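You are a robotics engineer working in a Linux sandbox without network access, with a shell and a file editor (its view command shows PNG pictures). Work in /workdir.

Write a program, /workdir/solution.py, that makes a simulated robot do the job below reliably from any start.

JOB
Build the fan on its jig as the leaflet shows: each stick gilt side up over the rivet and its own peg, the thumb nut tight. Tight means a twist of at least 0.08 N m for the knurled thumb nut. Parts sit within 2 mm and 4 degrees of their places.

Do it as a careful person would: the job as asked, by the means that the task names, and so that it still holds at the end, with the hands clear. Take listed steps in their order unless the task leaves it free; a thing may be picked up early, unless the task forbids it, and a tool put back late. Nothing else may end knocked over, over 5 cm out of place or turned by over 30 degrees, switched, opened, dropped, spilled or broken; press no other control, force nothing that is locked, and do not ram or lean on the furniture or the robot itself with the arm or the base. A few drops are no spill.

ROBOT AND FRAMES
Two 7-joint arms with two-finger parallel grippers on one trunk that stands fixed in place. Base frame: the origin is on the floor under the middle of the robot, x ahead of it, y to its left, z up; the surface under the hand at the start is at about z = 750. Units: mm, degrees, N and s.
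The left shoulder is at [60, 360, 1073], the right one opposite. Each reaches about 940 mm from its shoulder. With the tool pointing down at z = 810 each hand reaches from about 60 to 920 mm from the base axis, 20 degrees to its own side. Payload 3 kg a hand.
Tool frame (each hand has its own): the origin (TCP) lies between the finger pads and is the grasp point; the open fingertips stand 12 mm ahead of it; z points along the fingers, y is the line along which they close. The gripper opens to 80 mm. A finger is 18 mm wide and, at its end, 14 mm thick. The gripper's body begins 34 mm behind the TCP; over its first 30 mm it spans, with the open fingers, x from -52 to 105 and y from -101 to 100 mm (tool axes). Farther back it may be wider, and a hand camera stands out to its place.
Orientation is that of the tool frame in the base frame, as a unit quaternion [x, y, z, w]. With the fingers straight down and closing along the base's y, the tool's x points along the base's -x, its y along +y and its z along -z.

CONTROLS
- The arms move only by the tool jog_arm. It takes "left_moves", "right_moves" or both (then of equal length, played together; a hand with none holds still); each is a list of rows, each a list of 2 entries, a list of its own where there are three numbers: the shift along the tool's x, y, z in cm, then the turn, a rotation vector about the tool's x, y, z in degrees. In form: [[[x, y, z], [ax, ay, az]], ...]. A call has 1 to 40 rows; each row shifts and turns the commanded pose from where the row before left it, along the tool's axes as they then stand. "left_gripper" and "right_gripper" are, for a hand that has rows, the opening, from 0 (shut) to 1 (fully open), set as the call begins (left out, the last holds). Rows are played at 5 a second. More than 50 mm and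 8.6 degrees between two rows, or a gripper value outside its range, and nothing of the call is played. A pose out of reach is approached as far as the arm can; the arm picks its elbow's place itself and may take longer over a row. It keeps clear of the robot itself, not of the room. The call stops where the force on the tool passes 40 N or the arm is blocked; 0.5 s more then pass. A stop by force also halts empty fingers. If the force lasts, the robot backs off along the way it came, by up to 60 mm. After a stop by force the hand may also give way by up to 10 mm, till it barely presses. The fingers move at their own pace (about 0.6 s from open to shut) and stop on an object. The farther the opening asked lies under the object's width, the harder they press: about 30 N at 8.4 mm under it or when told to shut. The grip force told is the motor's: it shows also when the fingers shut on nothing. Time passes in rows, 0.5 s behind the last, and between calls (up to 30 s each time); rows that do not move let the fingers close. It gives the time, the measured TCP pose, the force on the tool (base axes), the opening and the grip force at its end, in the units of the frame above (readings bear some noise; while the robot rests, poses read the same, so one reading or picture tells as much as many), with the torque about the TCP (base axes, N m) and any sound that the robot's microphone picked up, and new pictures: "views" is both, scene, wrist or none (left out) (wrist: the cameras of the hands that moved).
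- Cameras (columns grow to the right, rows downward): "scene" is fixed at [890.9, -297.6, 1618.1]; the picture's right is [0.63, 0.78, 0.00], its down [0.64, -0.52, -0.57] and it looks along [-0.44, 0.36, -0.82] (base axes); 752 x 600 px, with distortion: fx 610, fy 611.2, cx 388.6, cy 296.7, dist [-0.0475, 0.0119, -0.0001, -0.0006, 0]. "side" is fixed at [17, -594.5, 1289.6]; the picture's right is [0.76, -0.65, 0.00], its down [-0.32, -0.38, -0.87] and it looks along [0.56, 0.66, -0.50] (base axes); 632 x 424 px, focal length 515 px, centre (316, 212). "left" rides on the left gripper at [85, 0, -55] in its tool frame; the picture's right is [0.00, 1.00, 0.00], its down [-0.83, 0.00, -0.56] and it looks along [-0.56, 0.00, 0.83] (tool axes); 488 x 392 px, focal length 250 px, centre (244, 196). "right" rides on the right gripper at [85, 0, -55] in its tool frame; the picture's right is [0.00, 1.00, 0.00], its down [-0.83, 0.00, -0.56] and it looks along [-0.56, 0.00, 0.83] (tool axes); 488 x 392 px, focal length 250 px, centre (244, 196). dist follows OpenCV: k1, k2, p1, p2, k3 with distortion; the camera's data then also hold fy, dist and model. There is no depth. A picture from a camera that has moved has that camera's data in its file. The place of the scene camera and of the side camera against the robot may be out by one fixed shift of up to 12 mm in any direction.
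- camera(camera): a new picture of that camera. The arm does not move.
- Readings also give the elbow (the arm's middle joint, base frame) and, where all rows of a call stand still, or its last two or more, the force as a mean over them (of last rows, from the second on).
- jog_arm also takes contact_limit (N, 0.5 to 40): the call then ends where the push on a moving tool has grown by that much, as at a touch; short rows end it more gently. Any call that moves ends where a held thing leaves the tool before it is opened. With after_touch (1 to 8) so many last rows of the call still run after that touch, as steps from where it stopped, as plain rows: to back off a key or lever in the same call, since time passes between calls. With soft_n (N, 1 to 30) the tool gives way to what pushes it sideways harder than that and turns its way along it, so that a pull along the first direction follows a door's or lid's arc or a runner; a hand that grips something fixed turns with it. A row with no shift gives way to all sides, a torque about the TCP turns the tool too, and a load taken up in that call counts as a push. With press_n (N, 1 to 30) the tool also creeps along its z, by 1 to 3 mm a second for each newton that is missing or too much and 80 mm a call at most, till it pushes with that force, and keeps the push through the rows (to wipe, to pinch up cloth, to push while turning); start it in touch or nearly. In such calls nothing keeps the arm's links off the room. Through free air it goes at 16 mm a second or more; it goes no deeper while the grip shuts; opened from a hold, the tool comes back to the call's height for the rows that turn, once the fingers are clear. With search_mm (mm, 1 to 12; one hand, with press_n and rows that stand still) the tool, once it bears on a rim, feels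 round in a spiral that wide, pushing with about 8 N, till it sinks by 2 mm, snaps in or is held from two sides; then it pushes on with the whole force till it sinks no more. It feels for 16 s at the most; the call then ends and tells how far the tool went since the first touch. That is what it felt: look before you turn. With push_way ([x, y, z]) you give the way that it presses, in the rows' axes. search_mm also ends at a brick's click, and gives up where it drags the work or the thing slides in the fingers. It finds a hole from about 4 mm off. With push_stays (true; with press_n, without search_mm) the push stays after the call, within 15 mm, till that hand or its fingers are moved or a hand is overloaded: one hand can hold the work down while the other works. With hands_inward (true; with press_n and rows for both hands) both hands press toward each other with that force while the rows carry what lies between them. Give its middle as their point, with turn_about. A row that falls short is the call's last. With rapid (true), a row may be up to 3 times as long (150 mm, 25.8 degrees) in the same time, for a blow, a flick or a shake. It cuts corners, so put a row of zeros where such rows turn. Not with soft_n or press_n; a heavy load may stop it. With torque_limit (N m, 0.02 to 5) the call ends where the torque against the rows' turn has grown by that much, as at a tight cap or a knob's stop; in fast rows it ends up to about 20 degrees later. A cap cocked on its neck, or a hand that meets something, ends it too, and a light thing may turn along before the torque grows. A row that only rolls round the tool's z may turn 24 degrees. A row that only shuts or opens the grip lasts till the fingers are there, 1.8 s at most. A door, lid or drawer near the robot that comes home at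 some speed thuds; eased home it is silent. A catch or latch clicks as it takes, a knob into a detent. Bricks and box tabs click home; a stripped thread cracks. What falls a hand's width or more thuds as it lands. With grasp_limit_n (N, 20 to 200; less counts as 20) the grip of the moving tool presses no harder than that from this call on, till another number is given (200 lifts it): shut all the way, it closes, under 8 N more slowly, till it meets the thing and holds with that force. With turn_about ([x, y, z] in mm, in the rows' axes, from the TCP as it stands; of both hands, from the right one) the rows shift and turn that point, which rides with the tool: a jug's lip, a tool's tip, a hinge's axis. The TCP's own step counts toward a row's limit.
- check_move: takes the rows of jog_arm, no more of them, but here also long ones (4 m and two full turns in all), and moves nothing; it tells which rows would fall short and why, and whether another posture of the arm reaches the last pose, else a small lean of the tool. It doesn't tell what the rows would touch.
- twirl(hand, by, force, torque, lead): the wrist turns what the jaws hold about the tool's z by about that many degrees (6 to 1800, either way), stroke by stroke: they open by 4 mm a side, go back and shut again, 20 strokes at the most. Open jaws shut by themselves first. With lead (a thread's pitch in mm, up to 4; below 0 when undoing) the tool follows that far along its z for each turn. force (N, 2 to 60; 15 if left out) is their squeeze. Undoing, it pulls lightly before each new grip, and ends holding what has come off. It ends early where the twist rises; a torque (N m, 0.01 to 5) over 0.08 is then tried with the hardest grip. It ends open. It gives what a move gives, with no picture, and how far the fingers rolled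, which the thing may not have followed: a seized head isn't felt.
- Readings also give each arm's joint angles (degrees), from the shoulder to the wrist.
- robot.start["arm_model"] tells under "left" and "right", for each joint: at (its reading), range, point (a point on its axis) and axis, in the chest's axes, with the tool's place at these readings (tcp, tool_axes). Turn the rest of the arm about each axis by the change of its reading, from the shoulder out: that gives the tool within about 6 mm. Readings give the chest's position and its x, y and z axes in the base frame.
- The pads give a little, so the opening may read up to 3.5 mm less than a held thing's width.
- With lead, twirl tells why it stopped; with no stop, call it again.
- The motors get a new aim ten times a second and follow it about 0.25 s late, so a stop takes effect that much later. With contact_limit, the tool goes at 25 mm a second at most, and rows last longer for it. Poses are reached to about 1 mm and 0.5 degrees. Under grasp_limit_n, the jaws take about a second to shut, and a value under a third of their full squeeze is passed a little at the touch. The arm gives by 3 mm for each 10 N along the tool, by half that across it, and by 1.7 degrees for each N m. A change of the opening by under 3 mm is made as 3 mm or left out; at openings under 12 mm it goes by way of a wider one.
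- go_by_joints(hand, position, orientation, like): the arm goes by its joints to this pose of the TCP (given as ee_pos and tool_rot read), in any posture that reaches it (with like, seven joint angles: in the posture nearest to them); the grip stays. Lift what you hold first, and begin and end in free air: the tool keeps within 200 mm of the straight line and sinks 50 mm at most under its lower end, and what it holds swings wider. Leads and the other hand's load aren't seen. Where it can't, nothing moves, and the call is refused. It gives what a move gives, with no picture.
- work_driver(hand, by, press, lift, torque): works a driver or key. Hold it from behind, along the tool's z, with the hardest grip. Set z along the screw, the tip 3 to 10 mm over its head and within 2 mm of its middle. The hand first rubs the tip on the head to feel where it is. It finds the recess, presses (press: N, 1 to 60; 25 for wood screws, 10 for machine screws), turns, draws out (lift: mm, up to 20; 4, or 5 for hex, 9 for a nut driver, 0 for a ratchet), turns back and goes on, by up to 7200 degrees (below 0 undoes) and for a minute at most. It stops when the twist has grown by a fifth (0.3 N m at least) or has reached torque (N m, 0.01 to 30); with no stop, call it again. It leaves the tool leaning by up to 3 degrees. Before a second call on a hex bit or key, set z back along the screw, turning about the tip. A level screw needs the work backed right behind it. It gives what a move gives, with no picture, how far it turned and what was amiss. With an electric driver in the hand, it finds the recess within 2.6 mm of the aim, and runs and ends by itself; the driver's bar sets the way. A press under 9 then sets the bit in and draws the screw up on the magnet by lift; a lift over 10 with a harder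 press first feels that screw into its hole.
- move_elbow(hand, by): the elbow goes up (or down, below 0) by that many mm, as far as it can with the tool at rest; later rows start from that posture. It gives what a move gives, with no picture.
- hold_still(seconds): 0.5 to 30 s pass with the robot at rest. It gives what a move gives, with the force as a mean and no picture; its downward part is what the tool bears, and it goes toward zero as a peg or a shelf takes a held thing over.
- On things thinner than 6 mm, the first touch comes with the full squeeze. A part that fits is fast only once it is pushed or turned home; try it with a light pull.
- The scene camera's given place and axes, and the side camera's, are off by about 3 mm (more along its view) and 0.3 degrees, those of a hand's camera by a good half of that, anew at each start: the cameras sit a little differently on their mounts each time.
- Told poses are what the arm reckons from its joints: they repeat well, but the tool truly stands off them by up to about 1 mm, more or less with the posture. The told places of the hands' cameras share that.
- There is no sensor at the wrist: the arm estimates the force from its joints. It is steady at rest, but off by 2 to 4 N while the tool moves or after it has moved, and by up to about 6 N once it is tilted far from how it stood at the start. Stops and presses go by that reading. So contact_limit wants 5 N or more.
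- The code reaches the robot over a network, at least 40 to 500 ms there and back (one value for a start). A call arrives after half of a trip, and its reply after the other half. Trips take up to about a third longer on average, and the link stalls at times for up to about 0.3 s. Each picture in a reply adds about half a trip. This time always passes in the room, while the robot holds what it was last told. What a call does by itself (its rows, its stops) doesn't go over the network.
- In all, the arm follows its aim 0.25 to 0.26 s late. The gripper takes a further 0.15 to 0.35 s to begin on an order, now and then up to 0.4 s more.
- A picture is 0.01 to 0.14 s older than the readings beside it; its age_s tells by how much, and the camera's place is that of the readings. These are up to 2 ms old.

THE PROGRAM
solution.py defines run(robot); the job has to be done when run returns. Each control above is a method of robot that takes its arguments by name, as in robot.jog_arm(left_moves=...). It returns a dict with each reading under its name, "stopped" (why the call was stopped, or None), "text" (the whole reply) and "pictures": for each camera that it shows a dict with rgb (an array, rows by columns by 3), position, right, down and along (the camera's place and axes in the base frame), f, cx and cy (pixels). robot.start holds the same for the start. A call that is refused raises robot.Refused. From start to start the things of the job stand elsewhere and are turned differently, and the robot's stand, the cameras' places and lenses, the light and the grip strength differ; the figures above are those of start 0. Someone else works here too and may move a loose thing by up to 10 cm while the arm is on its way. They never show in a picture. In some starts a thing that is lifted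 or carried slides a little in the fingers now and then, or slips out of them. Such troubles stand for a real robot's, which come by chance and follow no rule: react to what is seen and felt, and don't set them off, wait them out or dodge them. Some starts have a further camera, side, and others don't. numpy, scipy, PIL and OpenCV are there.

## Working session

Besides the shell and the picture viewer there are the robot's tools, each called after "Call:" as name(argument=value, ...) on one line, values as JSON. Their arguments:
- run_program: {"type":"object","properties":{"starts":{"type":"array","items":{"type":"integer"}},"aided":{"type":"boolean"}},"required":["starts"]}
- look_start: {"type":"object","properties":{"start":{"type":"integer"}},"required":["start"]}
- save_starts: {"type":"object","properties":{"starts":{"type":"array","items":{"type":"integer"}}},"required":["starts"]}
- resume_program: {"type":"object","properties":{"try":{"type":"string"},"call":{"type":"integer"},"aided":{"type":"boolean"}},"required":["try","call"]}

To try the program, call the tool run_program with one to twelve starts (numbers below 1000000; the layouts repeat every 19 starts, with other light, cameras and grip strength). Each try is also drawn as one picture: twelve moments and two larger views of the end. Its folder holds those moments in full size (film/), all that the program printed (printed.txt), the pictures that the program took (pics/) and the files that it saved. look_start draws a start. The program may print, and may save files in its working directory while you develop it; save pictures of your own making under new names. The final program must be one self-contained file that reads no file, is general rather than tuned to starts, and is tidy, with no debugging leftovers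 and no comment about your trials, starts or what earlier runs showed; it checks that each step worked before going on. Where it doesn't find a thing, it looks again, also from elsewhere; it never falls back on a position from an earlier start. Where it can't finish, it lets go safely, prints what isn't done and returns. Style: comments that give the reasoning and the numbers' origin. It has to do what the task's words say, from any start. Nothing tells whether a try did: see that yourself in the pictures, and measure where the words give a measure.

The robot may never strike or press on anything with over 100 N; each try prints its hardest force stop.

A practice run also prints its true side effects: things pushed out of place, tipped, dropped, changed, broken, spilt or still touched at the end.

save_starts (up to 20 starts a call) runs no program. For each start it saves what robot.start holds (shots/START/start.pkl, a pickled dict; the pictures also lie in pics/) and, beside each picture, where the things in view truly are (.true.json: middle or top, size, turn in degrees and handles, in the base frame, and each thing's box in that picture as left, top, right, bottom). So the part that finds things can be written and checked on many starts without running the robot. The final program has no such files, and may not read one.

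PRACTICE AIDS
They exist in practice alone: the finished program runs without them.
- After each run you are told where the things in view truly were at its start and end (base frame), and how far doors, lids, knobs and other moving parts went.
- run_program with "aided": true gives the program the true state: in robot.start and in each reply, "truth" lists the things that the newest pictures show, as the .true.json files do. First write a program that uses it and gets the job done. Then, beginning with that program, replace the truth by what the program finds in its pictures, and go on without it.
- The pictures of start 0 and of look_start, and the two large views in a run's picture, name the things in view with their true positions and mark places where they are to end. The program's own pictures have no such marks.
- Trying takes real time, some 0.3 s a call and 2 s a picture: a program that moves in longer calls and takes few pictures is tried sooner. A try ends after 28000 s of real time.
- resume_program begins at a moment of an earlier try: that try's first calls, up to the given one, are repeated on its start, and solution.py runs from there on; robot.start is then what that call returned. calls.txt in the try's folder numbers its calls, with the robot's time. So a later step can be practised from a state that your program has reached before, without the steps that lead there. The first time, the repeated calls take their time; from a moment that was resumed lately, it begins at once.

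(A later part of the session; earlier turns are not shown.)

```bash
cd /workdir; cat src/00_head.py src/10_geometry.py src/30_parts.py src/40_hand.py
```

```text
import collections
import contextlib
import copy
import itertools
import math
import re

import cv2
import numpy as np
from scipy.optimize import least_squares
from scipy.spatial.transform import Rotation

# ----------------------------------------------------------------------------------------------
# Poses
# ----------------------------------------------------------------------------------------------

UP = np.array([0.0, 0.0, 1.0])
DOWN = np.diag([-1.0, 1.0, -1.0])  # fingers down, the hand's camera looking towards +x


def turn(x=0.0, y=0.0, z=0.0):
    """Rotation matrix of a rotation vector in degrees."""
    return Rotation.from_rotvec([x, y, z], degrees=True).as_matrix()


def rotation_vector(rot):
    return Rotation.from_matrix(rot).as_rotvec(degrees=True)


def wrap(angle, period=360.0):
    return (angle + period / 2) % period - period / 2


def unit(vector):
    return vector / np.maximum(np.linalg.norm(vector, axis=-1, keepdims=True), 1e-9)


def bearing(vector):
    return math.degrees(math.atan2(vector[1], vector[0]))


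def angle_between(a, b):
    return math.degrees(math.acos(np.clip(unit(a) @ unit(b), -1, 1)))


class Pose:
    """Place and orientation of one frame in another."""

    def __init__(self, pos=(0, 0, 0), rot=None):
        self.pos = np.array(pos, float)
        self.rot = np.eye(3) if rot is None else np.array(rot, float)

    def __matmul__(self, inner):
        return Pose(self.apply(inner.pos), self.rot @ inner.rot)

    def apply(self, points):
        return np.asarray(points, float) @ self.rot.T + self.pos

    def inverse(self):
        return Pose(-self.pos @ self.rot, self.rot.T)

    def shifted(self, by):
        return Pose(self.pos + by, self.rot)

    def raised(self, by):
        return self.shifted(by * UP)

    def gap(self, other):
        """Distance (mm) and angle (degrees) to another pose."""
        return (np.linalg.norm(self.pos - other.pos),
                np.linalg.norm(rotation_vector(self.rot.T @ other.rot)))

    def near(self, others, mm, degrees):
        return any(np.linalg.norm(self.pos - other.pos) < mm and self.gap(other)[1] < degrees for other in others)

    @property
    def yaw(self):
        return bearing(self.rot[:, 0])

    @property
    def tilt(self):
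        return angle_between(self.rot[:, 2], UP)


def level(pos, yaw=0.0):
    return Pose(pos, turn(z=yaw))


def facing(heading, lean=0.0):
    """Tool orientation whose camera looks along `heading`; a lean above 0 lowers the camera."""
    return turn(z=heading) @ turn(y=-lean) @ DOWN


def heading_and_swing(rot):
    """Splits a tool orientation into its heading and the tilt (a rotation vector) that is left."""
    quat = Rotation.from_matrix(rot @ DOWN).as_quat()
    heading = wrap(2 * math.degrees(math.atan2(quat[2], quat[3])))
    return heading, rotation_vector(turn(z=-heading) @ rot @ DOWN)




# ----------------------------------------------------------------------------------------------
# The kit. Sizes are in mm and were measured in close views of the hand cameras.
# ----------------------------------------------------------------------------------------------

# The leaflet's order, from the lowest peg to the highest.
ORDER = ("guard", "red", "orange", "yellow", "green", "teal", "blue", "purple", "guard")

# Tint (see View.tint) of each blade, and of the things that could be taken for one. The wood of the
# shanks passes for orange; a guard is brown all over.
TINTS = {"guard": (0.19, -0.09), "red": (0.72, 0.03), "orange": (0.42, -0.41), "yellow": (0.1, -0.9),
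         "green": (-0.6, -0.5), "teal": (-0.85, 0.11), "blue": (-0.28, 0.6), "purple": (0.28, 0.72),
         "rail": (0.13, -0.24), "gilt": (0.01, -0.24)}
WOODS = ("orange", "guard")

# Board: origin in the middle of the felt, x away from the robot. Two pairs of rails bear the sticks.
TABLE_Z, BOARD_THICKNESS = 750.5, 9.0
BOARD_HALF, FRAME_WIDTH, RAIL_TOP = np.array([180.0, 410.0]), 8.0, 10.0
RAILS = [np.array([(-150, y - 5), (160, y - 5), (160, y + 5), (-150, y + 5)], float)
         for y in (-360, -235, 235, 360)]

# Stick: origin in the pivot hole on the upper face, x towards the blade.
STICK_THICKNESS = 2.0
HOLE_RADIUS, NECK = 2.95, 55.0  # the blade begins at the neck
STICK_SIDE = np.array([(-12.0, 0.0), (-10.93, 4.02), (-8.0, 6.97), (-4.0, 8.05), (NECK, 7.07)]
                      + [(152 + 23 * math.sin(a), 23 * math.cos(a)) for a in np.radians(range(0, 91, 15))])
SLOT = np.array([(131.2, -2.45), (131.2, 2.45), (138.5, 2.45), (138.5, -2.45)])
DIAMONDS = ((70.45, 3.4, 2.75), (81.7, 4.65, 3.95), (95.0, 6.35, 5.35), (111.2, 8.25, 6.85))  # x, half sizes

# Jig: origin on the felt under the middle of the seat, x along the middle stick.
PLATE = np.array([(-25, -35), (75, -165), (140, -150), (185, -70),
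                  (185, 70), (140, 150), (75, 165), (-25, 35)], float)
PLATE_TOP, SEAT_FLOOR, SEAT_TOP = 12.0, 14.0, 17.0
SEAT_INNER, SEAT_OUTER = 7.5, 11.5  # half sides
PEG_CIRCLE, PEG_RADIUS, PIN_HEIGHT = 135.0, 6.0, 7.0

# Rivet: origin under its head, z along the shank. Nut: origin under its collar, z towards the dome.
HEAD_HALF, HEAD_HEIGHT, SHANK_RADIUS, RIVET_LENGTH = 7.0, 4.0, 2.45, 32.0
NUT_RADIUS, NUT_HEIGHT = 10.5, 14.0


def stick_place(index):
    """Where a stick belongs on the jig: the pegs are 14 degrees apart and rise by 2.1 mm each."""
    return level((0, 0, 18.0 + 2.1 * index + STICK_THICKNESS), (4 - index) * 14.0)


def peg_shoulder(index):
    return stick_place(index).apply((PEG_CIRCLE, 0, -STICK_THICKNESS))


def stick_width(x):
    """The width that the 18 mm pads meet when they take a stick this far from its hole."""
    return 2 * np.interp((x - 9, x + 9), *STICK_SIDE.T).max()


def within_stick(points, margin=0.0):
    """Which points, given in a stick's frame, lie over or under it."""
    x = points[..., 0]
    return ((np.abs(points[..., 1]) < np.interp(x, *STICK_SIDE.T) + margin)
            & (x > STICK_SIDE[0, 0] - margin) & (x < STICK_SIDE[-1, 0] + margin))


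def uncovered(edges, eye, sticks, margin=1.0):
    """The edge points that none of these sticks hides from the eye."""
    for stick in sticks:
        points, origin = stick.inverse().apply(edges[:, :3]), stick.inverse().apply(eye)
        cut = points + (origin - points) * (points[:, 2:] / (points[:, 2:] - origin[2]))
        edges = edges[(points[:, 2] > -0.5) | ~within_stick(cut, margin)]
    return edges


STICK_CORNERS = np.vstack([STICK_SIDE * [1, -1], STICK_SIDE[-2:0:-1]])
STICK_RIMS = np.vstack([polygon_edge(STICK_CORNERS, 0, 2.5, trim=0.0), polygon_edge(SLOT, 0, 2.0),
                        arc_edge((0, 0, 0), -HOLE_RADIUS, 16)])
STICK_POINTS = np.array([(x, y, 0) for x in range(-4, 175, 8) for y in range(-21, 22, 6)  # clear of the gilt
                         if within_stick(np.array([x, y]), -0.5) and (abs(y) > 5 or not 64 < x < 120)], float)
GILT_POINTS = np.array([(x + k * a, 0, 0) for x, a, _ in DIAMONDS for k in (-0.3, 0, 0.3)])
STICK_PIECES = (np.array([(-12, -8), (NECK, -8), (NECK, 8), (-12, 8)]),
                np.array([(NECK, -7), (152, -23), (175, -13), (175, 13), (152, 23), (NECK, 7)]))
STICK_BODIES = [np.column_stack([piece * (1.02, 1.2), np.zeros(len(piece))]) for piece in STICK_PIECES]
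STICK_GILT = np.vstack([polygon_edge([(x - a, 0), (x, -b), (x + a, 0), (x, b)], 0, 1.5)
                        for x, a, b in DIAMONDS])


def stick_outline(eye):
    return np.vstack([slab_silhouette(STICK_RIMS, eye, STICK_THICKNESS), STICK_GILT])


def board_outline(eye):
    frame = polygon_edge(square(1.0)[::-1] * (BOARD_HALF - FRAME_WIDTH), 0, 20, trim=10)
    rim = polygon_edge(square(1.0) * BOARD_HALF, 0, 20, trim=10)
    rails = np.vstack([polygon_edge(rail, RAIL_TOP, 30) for rail in RAILS])
    return np.vstack([frame, slab_silhouette(rim, eye, BOARD_THICKNESS), rails])


JIG_TOPS = np.vstack([polygon_edge(square(SEAT_OUTER), SEAT_TOP, 1.5, -1),
                      polygon_edge(square(SEAT_INNER)[::-1], SEAT_TOP, 1.5, -1)]
                     + [arc_edge(peg_shoulder(index), PEG_RADIUS, 14, -1) for index in range(len(ORDER))])
PLATE_RIM = polygon_edge(PLATE, PLATE_TOP, 6, 1, 3)


def jig_outline(eye, laid=(), held=()):
    """Seat, pegs, plate and the sticks laid on them, as far as other sticks leave them open to view.

    The sticks are given as poses in the jig's frame.
    """
    parts = [JIG_TOPS, slab_silhouette(PLATE_RIM, eye, PLATE_TOP)]
    parts += [placed(stick_outline(stick.inverse().apply(eye))[::2], stick) for stick in laid]
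    return np.vstack([uncovered(edges, eye, [*laid[max(index - 1, 0):], *held])
                      for index, edges in enumerate(parts)])


RIVET_BODIES = (np.array([(x, y, z) for x, y in square(HEAD_HALF) for z in (0.0, HEAD_HEIGHT)]),
                lathe(((SHANK_RADIUS, HEAD_HEIGHT), (SHANK_RADIUS, 30.0), (1.6, RIVET_LENGTH))))
NUT_BODIES = (lathe(((7.0, 3.3), (10.7, 4.3), (10.7, 11.8), (9.6, 12.9), (5.0, NUT_HEIGHT))),
              lathe(((7.0, 0.0), (7.0, 3.3))))


def rivet_outline(eye):
    top = polygon_edge(square(HEAD_HALF - 0.1), HEAD_HEIGHT, 1.0)
    return silhouette(RIVET_BODIES, eye, creases=[top[faces_eye(top, eye) & (eye[2] > HEAD_HEIGHT)]])


def nut_outline(eye):
    edges = silhouette(NUT_BODIES, eye)
    if eye[2] > -0.3 * np.linalg.norm(eye):
        return edges
    return np.vstack([edges, arc_edge((0, 0, 0), -2.5, 12), arc_edge((0, 0, 0), 7.0, 24)])


def shank_outline(eye, foot):
    """The part of the rivet's shank that stands above the height `foot`."""
    body = lathe(((SHANK_RADIUS, foot), (SHANK_RADIUS, 30.0), (1.5, RIVET_LENGTH)))
    edges = silhouette([body], eye, 0.5)
    return edges[edges[:, 2] > foot + 0.5]


# A small part: its convex bodies and outline, the point to hold it by when it isn't upright, the
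# height of the TCP over its foot when it is, and the orientations that it can rest in.
Part = collections.namedtuple("Part", "name bodies outline middle grip_height rests")
RIVET = Part("rivet", RIVET_BODIES, rivet_outline, np.array([0, 0, 2.0]), 28.0,
             [turn(z=yaw) for yaw in range(0, 90, 15)]
             + [turn(z=yaw) @ turn(y=99) for yaw in range(0, 360, 10)])
NUT = Part("nut", NUT_BODIES, nut_outline, np.array([0, 0, 8.0]), 14.0,
           [np.eye(3), turn(y=180)] + [turn(z=yaw) @ turn(y=90) for yaw in range(0, 360, 15)])


# ----------------------------------------------------------------------------------------------
# Moving a hand
# ----------------------------------------------------------------------------------------------

FULL_OPENING = 80.0
FINGERTIP = 12.0           # ahead of the TCP
WRIST_MIDDLE = -45.0       # of the last joint's range, -209 to 119 degrees
ROW_MM, ROW_DEGREES = 45.0, 8.0  # just inside what a row may take


def row(shift=(0, 0, 0), spin=(0, 0, 0)):
    return [[float(mm) / 10 for mm in shift], [float(degrees) for degrees in spin]]


STILL = row()


class Trouble(Exception):
    """A step went wrong in a way that a fresh look and another go may mend."""


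class OutOfReach(Trouble):
    pass


class Hand:
    def __init__(self, robot, side):
        self.robot, self.side = robot, side
        self.sign = 1 if side == "left" else -1
        self.shoulder = np.array([60.0, 360.0 * self.sign, 1073.0])
        self.mount = CAMERA_PLACE
        self.load = None  # what the hand holds, and its pose in the tool frame
        self.note(robot.start)
        self.home, self.home_joints = self.pose, self.joints

    def note(self, reply):
        self.reply = reply
        self.pose = Pose(reply[f"{self.side}_ee_pos"],
                         Rotation.from_quat(reply[f"{self.side}_tool_rot"]).as_matrix())
        self.opening = reply[f"{self.side}_width"]
        self.force = np.array(reply[f"{self.side}_force"])
        self.joints = reply[f"{self.side}_joint angles"]
        self.stopped = reply.get("stopped")

    def jog(self, rows, opening=None, **options):
        if opening is not None:
            options[f"{self.side}_gripper"] = float(np.clip(opening / FULL_OPENING, 0, 1))
        for first in range(0, len(rows), 40):
            self.note(self.robot.jog_arm(**{f"{self.side}_moves": rows[first:first + 40],
                                            "views": "none", **options}))
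            if self.stopped:
                break

    def look(self):
        """A picture taken at rest."""
        self.jog([STILL] * 2, views="wrist")
        return View(self.reply["pictures"][self.side], self.pose.pos, self.mount, self.opening)

    def set_opening(self, opening, **options):
        self.jog([STILL] * 6, opening, **options)

    def grip_edges(self, width):
        """Takes a thin thing by its edges, part way at first: fingers that miss would climb on it and wedge."""
        wide = self.opening
        self.set_opening(width - 5.5)
        if abs(self.opening - (width - 1)) > 2.5:
            self.release(wide, -self.pose.rot[:, 2])
            raise Trouble(f"the {self.side} hand's fingers did not meet the edges")
        self.set_opening(0)

    def check_grip(self):
        if self.opening < 2.0:
            self.load = None
            raise Trouble(f"the {self.side} hand has lost what it held")

    def release(self, opening, away=UP):
        self.set_opening(opening)
        self.load = None
        self.move(self.pose.shifted(40 * away), step=15)

    def hang(self, rot):
        """How far the hand, with what it holds, reaches under the TCP when it is turned so."""
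        points = [finger_points(self.opening), HAND_BODY]
        if self.load:
            thing, held = self.load
            points += [held.apply(body) for body in (STICK_BODIES if thing in ORDER else thing.bodies)]
        return -(np.vstack(points) @ rot[2]).min()

    def easy_heading(self, pose, wrist=WRIST_MIDDLE):
        """The heading at which the last joint would read `wrist`: it reads against the arm's bearing."""
        return bearing(pose.pos - self.shoulder) + self.sign * wrist

    def strain(self, pose):
        """What a pose costs the arm, on the scale of the millimetres of room that it is weighed against.

        The last joint should stay off its ends. Within 295 mm of the shoulder the elbow is folded up,
        and a wrist that passes through straight may flip over; its bend is fitted to the readings.
        """
        roll = abs(wrap(heading_and_swing(pose.rot)[0] - self.easy_heading(pose)))
        outward = (pose.pos - self.shoulder) * (1, 1, 0)
        reach = np.linalg.norm(outward)
        bend = (reach - 300) / 10 + (pose.pos[2] - 780) / 5 + 90 - angle_between(pose.rot[:, 2], outward)
        return roll / 100 + max(roll - 135, 0) / 3 + 40 * (reach < 295) + max(5 - bend, 0)

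    def windings(self, goals):
        """The numbers of whole turns, best first, that can be added on the way through these goals.

        The last joint goes 164 degrees either way, and the elbow can add about 45 to that.
        """
        heading = self.easy_heading(self.pose, self.joints[6])
        for pose in (self.pose, *goals):
            heading += wrap(heading_and_swing(pose.rot)[0] - heading)
        strain = {turns: abs(heading + 360 * turns - self.easy_heading(goals[-1])) for turns in (0, -1, 1)}
        return sorted((turns for turns in strain if strain[turns] < 210),
                      key=lambda turns: strain[turns] + 35 * abs(turns))

    def rows(self, goals, step=ROW_MM, turns=0):
        """Rows along straight legs through the goals, with whole turns added on the third or last leg."""
        rows, here = [], self.pose
        for leg, goal in enumerate(goals):
            start, (heading, swing) = here, heading_and_swing(here.rot)
            to_heading, to_swing = heading_and_swing(goal.rot)
            spin = wrap(to_heading - heading) + 360 * turns * (leg == min(2, len(goals) - 1))
            angle = abs(spin) + np.linalg.norm(to_swing - swing)
            count = max(1, math.ceil(max(start.gap(goal)[0] / step,
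                                         angle / ROW_DEGREES / max(step / ROW_MM, 1))))
            for share in np.arange(1, count + 1) / count:
                there = Pose(start.pos + share * (goal.pos - start.pos),
                             turn(z=heading + share * spin) @ turn(*(swing + share * (to_swing - swing))) @ DOWN)
                change, here = here.inverse() @ there, there
                rows.append(row(change.pos, rotation_vector(change.rot)))
        return rows

    def reaches(self, goals, turns=0):
        reply = self.robot.check_move(**{f"{self.side}_moves": self.rows(goals, 4 * ROW_MM, turns)})
        if 'short' in reply['text']: log('    check',turns,reply['text'][:300])
        return f"{self.side} hand would fall short" not in reply

    def winding(self, goals):
        """The whole turns with which the hand gets through these goals; None if it doesn't."""
        return next((turns for turns in self.windings(goals) if self.reaches(goals, turns)), None)

    def move(self, *goals, step=ROW_MM, turns=0, **options):
        self.jog(self.rows(goals, step, turns) + [STILL] * 2, **options)

    def settle(self, goal, point=(0, 0, 0), rounds=5):
        """Takes out what is left to a goal near by, for a point that is given in the tool frame.

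        The arm moves in steps of 1 mm and 0.5 degrees, but has half a millimetre of slack. So a step
        too far and one back end half-way between, and the readings tell when the point is there.
        """
        for count in range(rounds):
            change = self.pose.inverse() @ goal
            spin = rotation_vector(change.rot)
            spin = np.where(np.abs(spin) > 0.35, np.round(2 * spin) / 2, 0)
            miss = change.apply(point) - turn(*spin) @ point
            near = np.abs(miss) < np.array([0.22, 0.22, 0.55]) + 0.04 * count
            if near.all() and not spin.any():
                break
            steps = np.where(near, 0, np.sign(miss) * np.maximum(np.round(np.abs(miss)), 1))
            self.jog([row(steps, spin)] + [STILL] * 2)

    def advance(self, depth, limit=7.0, **options):
        """Goes along the fingers, slowly, and stops at a touch. Tells whether there was one."""
        depth = round(depth)
        self.jog([row((0, 0, 2))] * (depth // 2) + [row((0, 0, depth % 2)), STILL], contact_limit=limit,
                 **options)
        return self.stopped is not None

    def press(self):
        """Presses lightly on what the tool has just touched. Gives the height at which it then rests."""
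        self.jog([STILL] * 4, press_n=6)
        return self.pose.pos[2]

    def rest(self, free_force):
        """Makes the fingertips, which a touch may have backed off, lie on a surface with next to no force."""
        self.press()
        give = math.floor(0.3 * (self.force - free_force) @ -self.pose.rot[:, 2] + 0.1)  # 0.3 mm a newton
        self.jog([row((0, 0, -max(give, 0))), STILL, STILL])

    def lower(self, depth, limit=7.0, step=2.0, **options):
        """Goes straight down, slowly, and stops at a touch. Tells whether there was one."""
        self.jog(self.rows([self.pose.raised(-depth)], step) + [STILL], contact_limit=limit, **options)
        return self.stopped is not None
```

```bash
cd /workdir; cat src/45_room.py src/20_view.py
```

```text
# ----------------------------------------------------------------------------------------------
# What lies where, and how much room that leaves a hand
# ----------------------------------------------------------------------------------------------

# Heights are known to a millimetre, places to several, so room overhead counts four times.
HEADROOM = 4.0

# The lower corners and edges of the gripper's body, the block behind it, the camera and the wrist.
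HAND_BODY = np.array([(x, y, z) for x in (-22, 22) for y in range(-104, 105, 26) for z in (-32, -66, -110)]
                     + [(-54, y, z) for y in (-20, 0, 20) for z in (-43, -85)]
                     + [(x, y, z) for x, z in ((60, -50), (100, -48), (115, -69)) for y in (-17, 17)]
                     + list(lathe(((46, -110), (46, -170)), 8)), float)


def finger_points(opening):
    """The fingertips, over the whole of their way from this opening to a small part."""
    return np.array([(x, side * y, z) for x in (-9, 0, 9) for side in (1, -1) for z in (FINGERTIP, -5)
                     for y in np.linspace(8, opening / 2 + 14, 4)])


def block(pose, corners, top):
    """A convex block that stands on the table, as planes; its top is `top` over the pose's own level.

    The largest of the planes' values at a point is the point's distance.
    """
    lid = HEADROOM * wall(pose.apply(top * UP), pose.rot[:, 2])
    corners = pose.apply(np.column_stack([corners, np.zeros(len(corners))]))[:, :2]
    normals = unit(np.roll(corners, -1, axis=0) - corners)[:, ::-1] * [1, -1]
    return np.vstack([np.column_stack([normals, np.zeros(len(corners)), -np.sum(normals * corners, axis=1)]), lid])


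def wall(point, normal):
    return np.append(normal, -np.dot(point, normal))[None]


def distance_to(blocks, points):
    return np.min([np.max(points @ planes[:, :3].T + planes[:, 3], axis=-1) for planes in blocks], axis=0)


def height_of(blocks, points, margin=0.0):
    """The top of the highest block at each of these places."""
    points = np.asarray(points)[..., :2]
    return np.max([np.where(np.all(points @ planes[:-1, :2].T + planes[:-1, 3] < margin, axis=-1),
                            -(points @ planes[-1, :2] + planes[-1, 3]) / planes[-1, 2], 0)
                   for planes in blocks], axis=0)


class Room:
    def __init__(self, board, jig, laid):
        self.board, self.jig = board, jig
        self.laid = laid  # poses, in the jig's frame, of the sticks that are on it
        self.sticks = []  # colour and pose of the loose sticks
        self.smalls = {}  # poses of the rivet and the nut, by name, while they lie loose
        self.rivet_in, self.nut_on = True, len(laid) == len(ORDER)  # till a close look tells otherwise

    @property
    def felt(self):
        return self.board.pos[2]

    def laid_poses(self):
        return [self.jig @ place for place in self.laid]

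    def stick_poses(self):
        return [pose for _, pose in self.sticks] + self.laid_poses()

    def top(self):
        """The height of the highest thing on the board."""
        tips = [pose.apply(STICK_BODIES[k])[:, 2].max() for pose in self.stick_poses() for k in (0, 1)]
        return max([self.felt + SEAT_FLOOR + RIVET_LENGTH + NUT_HEIGHT * self.nut_on, *tips])

    def floors(self, wanted=None):
        """What a thing can lie on; `wanted` is a pose of a thing that is to be left out."""
        blocks = [HEADROOM * wall((self.felt - BOARD_THICKNESS) * UP, UP),
                  block(self.board, square(1.0) * BOARD_HALF, 0), block(self.jig, PLATE, SEAT_FLOOR)]
        blocks += [block(self.board, rail, RAIL_TOP) for rail in RAILS]
        return blocks + [block(pose, piece, 0) for pose in self.stick_poses() if pose is not wanted
                         for piece in STICK_PIECES]

    def ground(self, point):
        return float(height_of(self.floors(), point))

    def solids(self, wanted=None):
        """The floors and all that stands on them."""
        top = SEAT_FLOOR + RIVET_LENGTH + NUT_HEIGHT * self.nut_on if self.rivet_in else SEAT_TOP
        blocks = self.floors(wanted) + [block(self.jig, square(SEAT_OUTER), top)]
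        for shoulder in map(peg_shoulder, range(len(ORDER))):
            blocks.append(block(self.jig, square(PEG_RADIUS) + shoulder[:2], shoulder[2] + PIN_HEIGHT))
        for part in (RIVET, NUT):
            if self.smalls.get(part.name, wanted) is not wanted:
                corners = self.smalls[part.name].apply(np.vstack(part.bodies))
                size = np.ptp(corners, axis=0)
                blocks.append(block(Pose(corners.min(axis=0) + size / 2), square(0.5) * size[:2], size[2] / 2))
        return blocks

    def walls(self):
        """The leaflet leans back behind the board, and furniture may stand close to its ends."""
        leaflet = wall(self.board.apply((BOARD_HALF[0] + 20, 0, -BOARD_THICKNESS)),
                       self.board.rot @ turn(y=27) @ (-1, 0, 0))
        return [leaflet] + [wall(self.board.apply((0, side * (BOARD_HALF[1] + 25), 0)),
                                 self.board.rot @ (0, -side, 0)) for side in (1, -1)]

    def room_for(self, points, tools, wanted=None):
        """The least room, in mm, that points of the tool have at each of these tool poses."""
        places = np.array([tool.apply(points) for tool in tools])
        return distance_to(self.solids(wanted) + self.walls(), places).min(axis=1)

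    def clearance(self, tools, opening, wanted=None):
        """The fingers always come close to what they pick from, so the body's room counts on from there."""
        fingers, body = (self.room_for(points, tools, wanted) for points in (finger_points(opening), HAND_BODY))
        return np.where(fingers < 4, np.minimum(fingers, body), np.minimum(body, 20))

    def rack_places(self):
        """Poses at which a stick would lie across the rails, and the room that each leaves round it."""
        places = [self.board @ level((x, side * 215, RAIL_TOP + STICK_THICKNESS), side * 90)
                  for side in (1, -1) for x in range(-130, 136, 5)]
        rim = np.array([place.apply(STICK_RIMS[::5, :3]) - 6 * UP for place in places])
        return places, distance_to(self.solids()[3 + len(RAILS):], rim).min(axis=1)

    def yellow_things(self):
        """Bodies that could be taken for a brass part: the pegs, the seat and the sticks' blades."""
        bodies = [self.jig.apply(lathe(((9, PLATE_TOP - shoulder[2]), (9, 0), (4, PIN_HEIGHT + 2)), 8) + shoulder)
                  for shoulder in map(peg_shoulder, range(len(ORDER)))]
        side = [(x, y, z) for x in (SEAT_INNER - 0.5, SEAT_OUTER + 1) for y in (-SEAT_OUTER - 1, SEAT_OUTER + 1)
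                for z in (SEAT_FLOOR, SEAT_TOP)]
        bodies += [(self.jig @ level((0, 0, 0), yaw)).apply(side) for yaw in (0, 90, 180, 270)]
        if self.rivet_in:
            bodies.append(self.jig.apply(lathe(((12, SEAT_TOP), (6, SEAT_FLOOR + RIVET_LENGTH + 3)), 8)))
        colours = [colour for colour, _ in self.sticks] + list(ORDER)
        for colour, pose in zip(colours, self.stick_poses()):
            margin = 1.15 if colour == "yellow" else 0.0
            blade = [(152 + 1.1 * (x - 152), margin * y, 0) for x, y in STICK_PIECES[1]]
            bodies.append(pose.apply(blade + [(x, y, 0) for x, _, half in DIAMONDS for y in (-half, half)]))
        return bodies

    def turning_room(self, pose):
        """The nearest pose at which a hand with a stick in it can turn right round."""
        local = self.board.inverse().apply(pose.pos)
        local[:2] = np.clip(local[:2], (-110, -280), (60, 280))
        return Pose(self.board.apply(local), pose.rot)
# ----------------------------------------------------------------------------------------------
# Pictures of the hand cameras, and fitting a known outline to the edges in them
# ----------------------------------------------------------------------------------------------

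CAMERA_PLACE = np.array([85.0, 0.0, -55.0])  # nominal, tool frame
CAMERA_LEAN = 34.24                          # its view against the fingers, degrees
CAMERA_AXES = turn(y=-CAMERA_LEAN) @ turn(z=90)


class View:
    """A picture with the camera's place, which is reckoned from the tool's place and the mount."""

    def __init__(self, picture, tool_pos, mount, opening):
        self.rgb = np.asarray(picture["rgb"], np.float32)
        self.focal = picture["f"]
        self.centre = np.array([picture["cx"], picture["cy"]], float)
        axes = np.column_stack([picture["right"], picture["down"], picture["along"]])
        axes = Rotation.from_matrix(axes).as_matrix()
        # The camera's axes come with one more digit than the tool's quaternion.
        self.tool = Pose(tool_pos, axes @ CAMERA_AXES.T)
        self.camera = Pose(self.tool.apply(mount), axes)
        self.opening = opening
        self.free = self._free_pixels()
        # Log ratios of red and of blue to green. Most of any picture is grey, so taking off the
        # median takes off the camera's colour cast.
        light = np.log(cv2.GaussianBlur(self.rgb, (0, 0), 0.8) + 8)
        tint = light[..., ::2] - light[..., 1:2]
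        self.tint = tint - np.median(tint[self.free > 0], axis=0)

    def _free_pixels(self):
        """Mask of what the fingers leave to be seen: each is a pad and a slanting shank."""
        free = np.zeros(self.rgb.shape[:2], np.uint8)
        free[3:-3, 3:-3] = 1
        for side in (1, -1):
            for ends in (((10, -2, 14), (-7, -2, 14)), ((-5, 7, 15), (-34, 12, 34))):
                corners = [(x, side * (self.opening / 2 + y), z)
                           for z, *across in ends for y in across for x in (-9, 10)]
                hull = cv2.convexHull(np.rint(self.project(self.tool.apply(corners))).astype(np.int32))
                cv2.fillConvexPoly(free, hull, 0)
        return free

    def project(self, points):
        local = (np.asarray(points, float) - self.camera.pos) @ self.camera.rot
        return self.centre + self.focal * local[..., :2] / np.maximum(local[..., 2:], 1.0)

    def on_plane(self, pixel, z):
        """The point at height z that is seen at this pixel."""
        ray = self.camera.rot @ np.append((np.asarray(pixel) - self.centre) / self.focal, 1.0)
        return self.camera.pos + ray * (z - self.camera.pos[2]) / ray[2]

    def shows(self, pixels):
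        return sample(self.free, pixels, cv2.INTER_NEAREST) > 0


def sample(image, pixels, interpolation=cv2.INTER_LINEAR):
    """Values of an image at an array of (column, row) places; zero outside."""
    pixels = np.asarray(pixels, np.float32)
    if not pixels.size:
        return np.zeros(pixels.shape[:-1] + image.shape[2:])
    values = cv2.remap(image, pixels.reshape(-1, *pixels.shape[-2:]), None, interpolation)
    return values.reshape(pixels.shape[:-1] + image.shape[2:])


# An outline is an array with one row for each edge point: its place, the direction of the edge,
# the direction in which the background lies, and how the picture's red changes that way
# (+1 rises, -1 falls, 0: any change of colour will do).

def edge_points(places, along, outward, change):
    places = np.asarray(places, float)
    return np.column_stack([places, np.broadcast_to(along, places.shape),
                            np.broadcast_to(outward, places.shape), np.full(len(places), change)])


def line_edge(a, b, step, change=0, trim=1.0, outward=None):
    """Straight edge; unless told otherwise the background is on its right, seen from above."""
    a, b = np.asarray(a, float), np.asarray(b, float)
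    length, along = np.linalg.norm(b - a), unit(b - a)
    count = max(1, round((length - 2 * trim) / step))
    offsets = trim + (np.arange(count) + 0.5) / count * (length - 2 * trim)
    outward = np.cross(along, UP) if outward is None else outward
    return edge_points(a + offsets[:, None] * along, along, outward, change)


def polygon_edge(corners, z, step, change=0, trim=1.0):
    return np.vstack([line_edge((*a, z), (*b, z), step, change, trim)
                      for a, b in zip(corners, np.roll(corners, -1, axis=0))])


def arc_edge(centre, radius, count, change=0, start=0.0, end=360.0):
    """Level arc; a radius below 0 makes it the rim of a hole."""
    angles = np.radians(start + (np.arange(count) + 0.5) / count * (end - start))
    radial = np.column_stack([np.cos(angles), np.sin(angles), np.zeros(count)])
    return edge_points(np.asarray(centre) + abs(radius) * radial, np.cross(UP, radial),
                       np.sign(radius) * radial, change)


def square(half):
    return np.array([(-half, -half), (half, -half), (half, half), (-half, half)])


def placed(edges, pose):
    return np.column_stack([pose.apply(edges[:, :3]), edges[:, 3:6] @ pose.rot.T,
                            edges[:, 6:9] @ pose.rot.T, edges[:, 9]])


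def faces_eye(edges, eye):
    return np.sum((eye - edges[:, :3]) * edges[:, 6:9], axis=1) > 0


def slab_silhouette(edges, eye, thickness):
    """Where a slab's side is in view, its lower edge is what stands out against the background."""
    edges = edges.copy()
    edges[faces_eye(edges, eye), 2] -= thickness
    return edges


def lathe(profile, sides=24):
    """Corners of a turned body with this (radius, height) profile."""
    angles = np.radians(np.arange(sides) * 360 / sides)
    return np.array([(r * math.cos(a), r * math.sin(a), z) for r, z in profile for a in angles])


def silhouette(bodies, eye, step=1.0, creases=()):
    """Outline of convex bodies (arrays of corners) that are joined into one thing.

    `creases` are further edges of the first body, kept where no other body stands before them.
    """
    sight = unit(np.vstack(bodies).mean(axis=0) - eye)
    across = unit(np.cross(sight, np.eye(3)[np.argmin(np.abs(sight))]))
    axes = np.column_stack([across, np.cross(sight, across), sight])

    def flat(points):
        local = (points - eye) @ axes
        return (100 * local[:, :2] / local[:, 2:]).astype(np.float32)

    rings = [body[cv2.convexHull(flat(body), returnPoints=False)[:, 0]] for body in bodies]
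    parts = []
    for ring in rings:
        legs = np.roll(ring, -1, axis=0) - ring
        lengths = np.linalg.norm(np.cross(legs, sight), axis=1)  # as they are seen
        starts = np.cumsum(lengths) - lengths
        run = np.arange(step / 2, lengths.sum(), step)
        leg = np.searchsorted(starts, run) - 1
        along = unit(legs[leg])
        places = ring[leg] + legs[leg] * ((run - starts[leg]) / lengths[leg])[:, None]
        edges = edge_points(places, along, unit(np.cross(along, places - eye)), 0)
        if ring is rings[0]:
            edges = np.vstack([edges, *creases])
        for other in rings:
            if other is not ring:
                hull = flat(other)
                edges = edges[[cv2.pointPolygonTest(hull, tuple(map(float, point)), True) < -0.3
                               for point in flat(edges[:, :3])]]
        parts.append(edges)
    return np.vstack(parts)


def in_picture(edges, pose, view):
    """Pixels of the edge points and the unit normals there, pointing to the background."""
    pixels = view.project(pose.apply(edges[:, :3]))
    along, outward = (view.project(pose.apply(edges[:, :3] + 0.05 * edges[:, k:k + 3])) - pixels
                      for k in (3, 6))
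    normals = unit(along)[:, ::-1] * [1, -1]
    return pixels, normals * np.where(np.sum(normals * outward, axis=1) < 0, -1, 1)[:, None]


def find_edges(image, pixels, normals, change, reach):
    """Looks along each normal for the clearest step near by.

    Gives its offset in pixels (NaN for none) and its contrast, above 0 where the outside is brighter.
    """
    offsets = np.arange(-reach - 1.5, reach + 1.6, 0.5)
    line = pixels[:, None] + offsets[None, :, None] * normals[:, None]
    sideways = (normals[:, ::-1] * [1, -1])[:, None]
    profile = sum(sample(image, line + k * sideways, cv2.INTER_CUBIC) for k in (-1, 0, 1)) / 3
    slope = (profile[:, 4:] + profile[:, 3:-1] - profile[:, 1:-3] - profile[:, :-4]) / 3
    offsets = offsets[2:-2]
    strength = np.where(change[:, None] == 0, np.linalg.norm(slope, axis=2),
                        change[:, None] * slope[..., 0])
    before, here, after = strength[:, :-2], strength[:, 1:-1], strength[:, 2:]
    peaks = (here >= before) & (here > after) & (here > 3.0)  # the grain gives slopes of up to 2
    # The root keeps a bright edge next door from outbidding a faint one in the right place.
    merit = peaks * np.sqrt(np.abs(here)) * np.exp(-0.5 * (offsets[1:-1] / reach) ** 2)
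    rows, best = np.arange(len(pixels)), np.argmax(merit, axis=1)
    a, b, c = before[rows, best], here[rows, best], after[rows, best]
    fine = offsets[1:-1][best] + 0.25 * (a - c) / np.minimum(a - 2 * b + c, -1e-6)
    inside, outside = (profile[rows, best + k].mean(axis=1) + 10 for k in (0, 6))
    return np.where(peaks[rows, best], fine, np.nan), (outside - inside) / (outside + inside)


def fit_outline(outline, guess, views, spread, reaches=(8, 5, 3, 2, 1.5), start=None):
    """Moves a thing's pose till its outline lies on the edges in the views.

    `outline(eye)` gives the edges seen from a place in the thing's frame. `spread` says how far the
    guess may be off along and about each of the thing's axes (mm, degrees), so that whatever the
    pictures leave open stays as guessed. Returns the pose and the share of its edge points that
    have an edge within a pixel.
    """
    def posed(x):
        return guess @ Pose(x[:3], turn(*x[3:6]))

    def misses(x):
        # x[6] is the swelling of bright shapes that blur brings, in pixels.
        pose = posed(x)
        return np.concatenate([np.sum((view.project(pose.apply(edges[:, :3])) - found) * normals, axis=1)
                               - x[6] * contrast for view, edges, found, normals, contrast in matches])

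    def cost(x):
        scaled = misses(x) / scale
        return np.append(np.sign(scaled) * np.sqrt(np.log1p(scaled ** 2)), x / np.append(spread, 0.5))

    x = np.zeros(7)
    if start is not None:
        offset = guess.inverse() @ start
        x[:6] = np.append(offset.pos, rotation_vector(offset.rot))
    for reach in reaches:
        pose, matches, expected = posed(x), [], 0
        for view in views:
            edges = outline(pose.inverse().apply(view.camera.pos))
            pixels, normals = in_picture(edges, pose, view)
            shown = view.shows(pixels + 2 * normals) & view.shows(pixels - 2 * normals)
            offsets, contrast = find_edges(view.rgb, pixels, normals, edges[:, 9], reach)
            good = shown & np.isfinite(offsets)
            found = pixels + offsets[:, None] * normals
            matches.append((view, edges[good], found[good], normals[good], contrast[good]))
            expected += shown.sum()
        if sum(len(match[1]) for match in matches) < 12:
            return pose, 0.0
        scale = max(0.5, reach / 3)
        x = least_squares(cost, x, x_scale=np.append(np.minimum(spread, 1.0), 0.2), max_nfev=12).x
    return posed(x), np.sum(np.abs(misses(x)) < 1.0) / expected


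def pad_outline(opening):
    """Edges of the two black pads in the tool frame: their ends, and where they meet the finger.

    Measured in pictures from cameras that had been calibrated against the jig.
    """
    parts = []
    for side in (1, -1):
        def at(x, y, z):
            return x, side * (opening / 2 + y), z
        parts.append(line_edge(at(9, 9.2, 8), at(9, 9.3, -4), 0.7, 1, 0, (0, side, 0)))
        parts.append(line_edge(at(9, 7.5, 9.2), at(9, 0, 9.05), 0.7, 1, 0, (0, 0, 1)))
        parts.append(line_edge(at(7, 8.15, -5.7), at(-6, 8.15, -5.7), 1.5, 1, 0, (0, side, 0)))
    return np.vstack(parts)


def camera_mount(views):
    """Where the camera sits on the tool, from where it sees the pads; None if they don't show.

    The mount is some 2 mm off its nominal place, more than the sticks' holes allow.
    """
    best, best_share = None, 0.5
    for view in views:
        bare = copy.copy(view)
        bare.free = np.ones_like(view.free)
        edges = pad_outline(view.opening)
        pads, share = fit_outline(lambda eye: edges, view.tool, [bare], (2, 2, 2, 0.02, 0.02, 0.15),
                                  (12, 8, 5, 3, 2, 1.5))
        if share > best_share:
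            best, best_share = view.tool.inverse().apply(view.camera.pos - pads.pos + view.tool.pos), share
    return best
```

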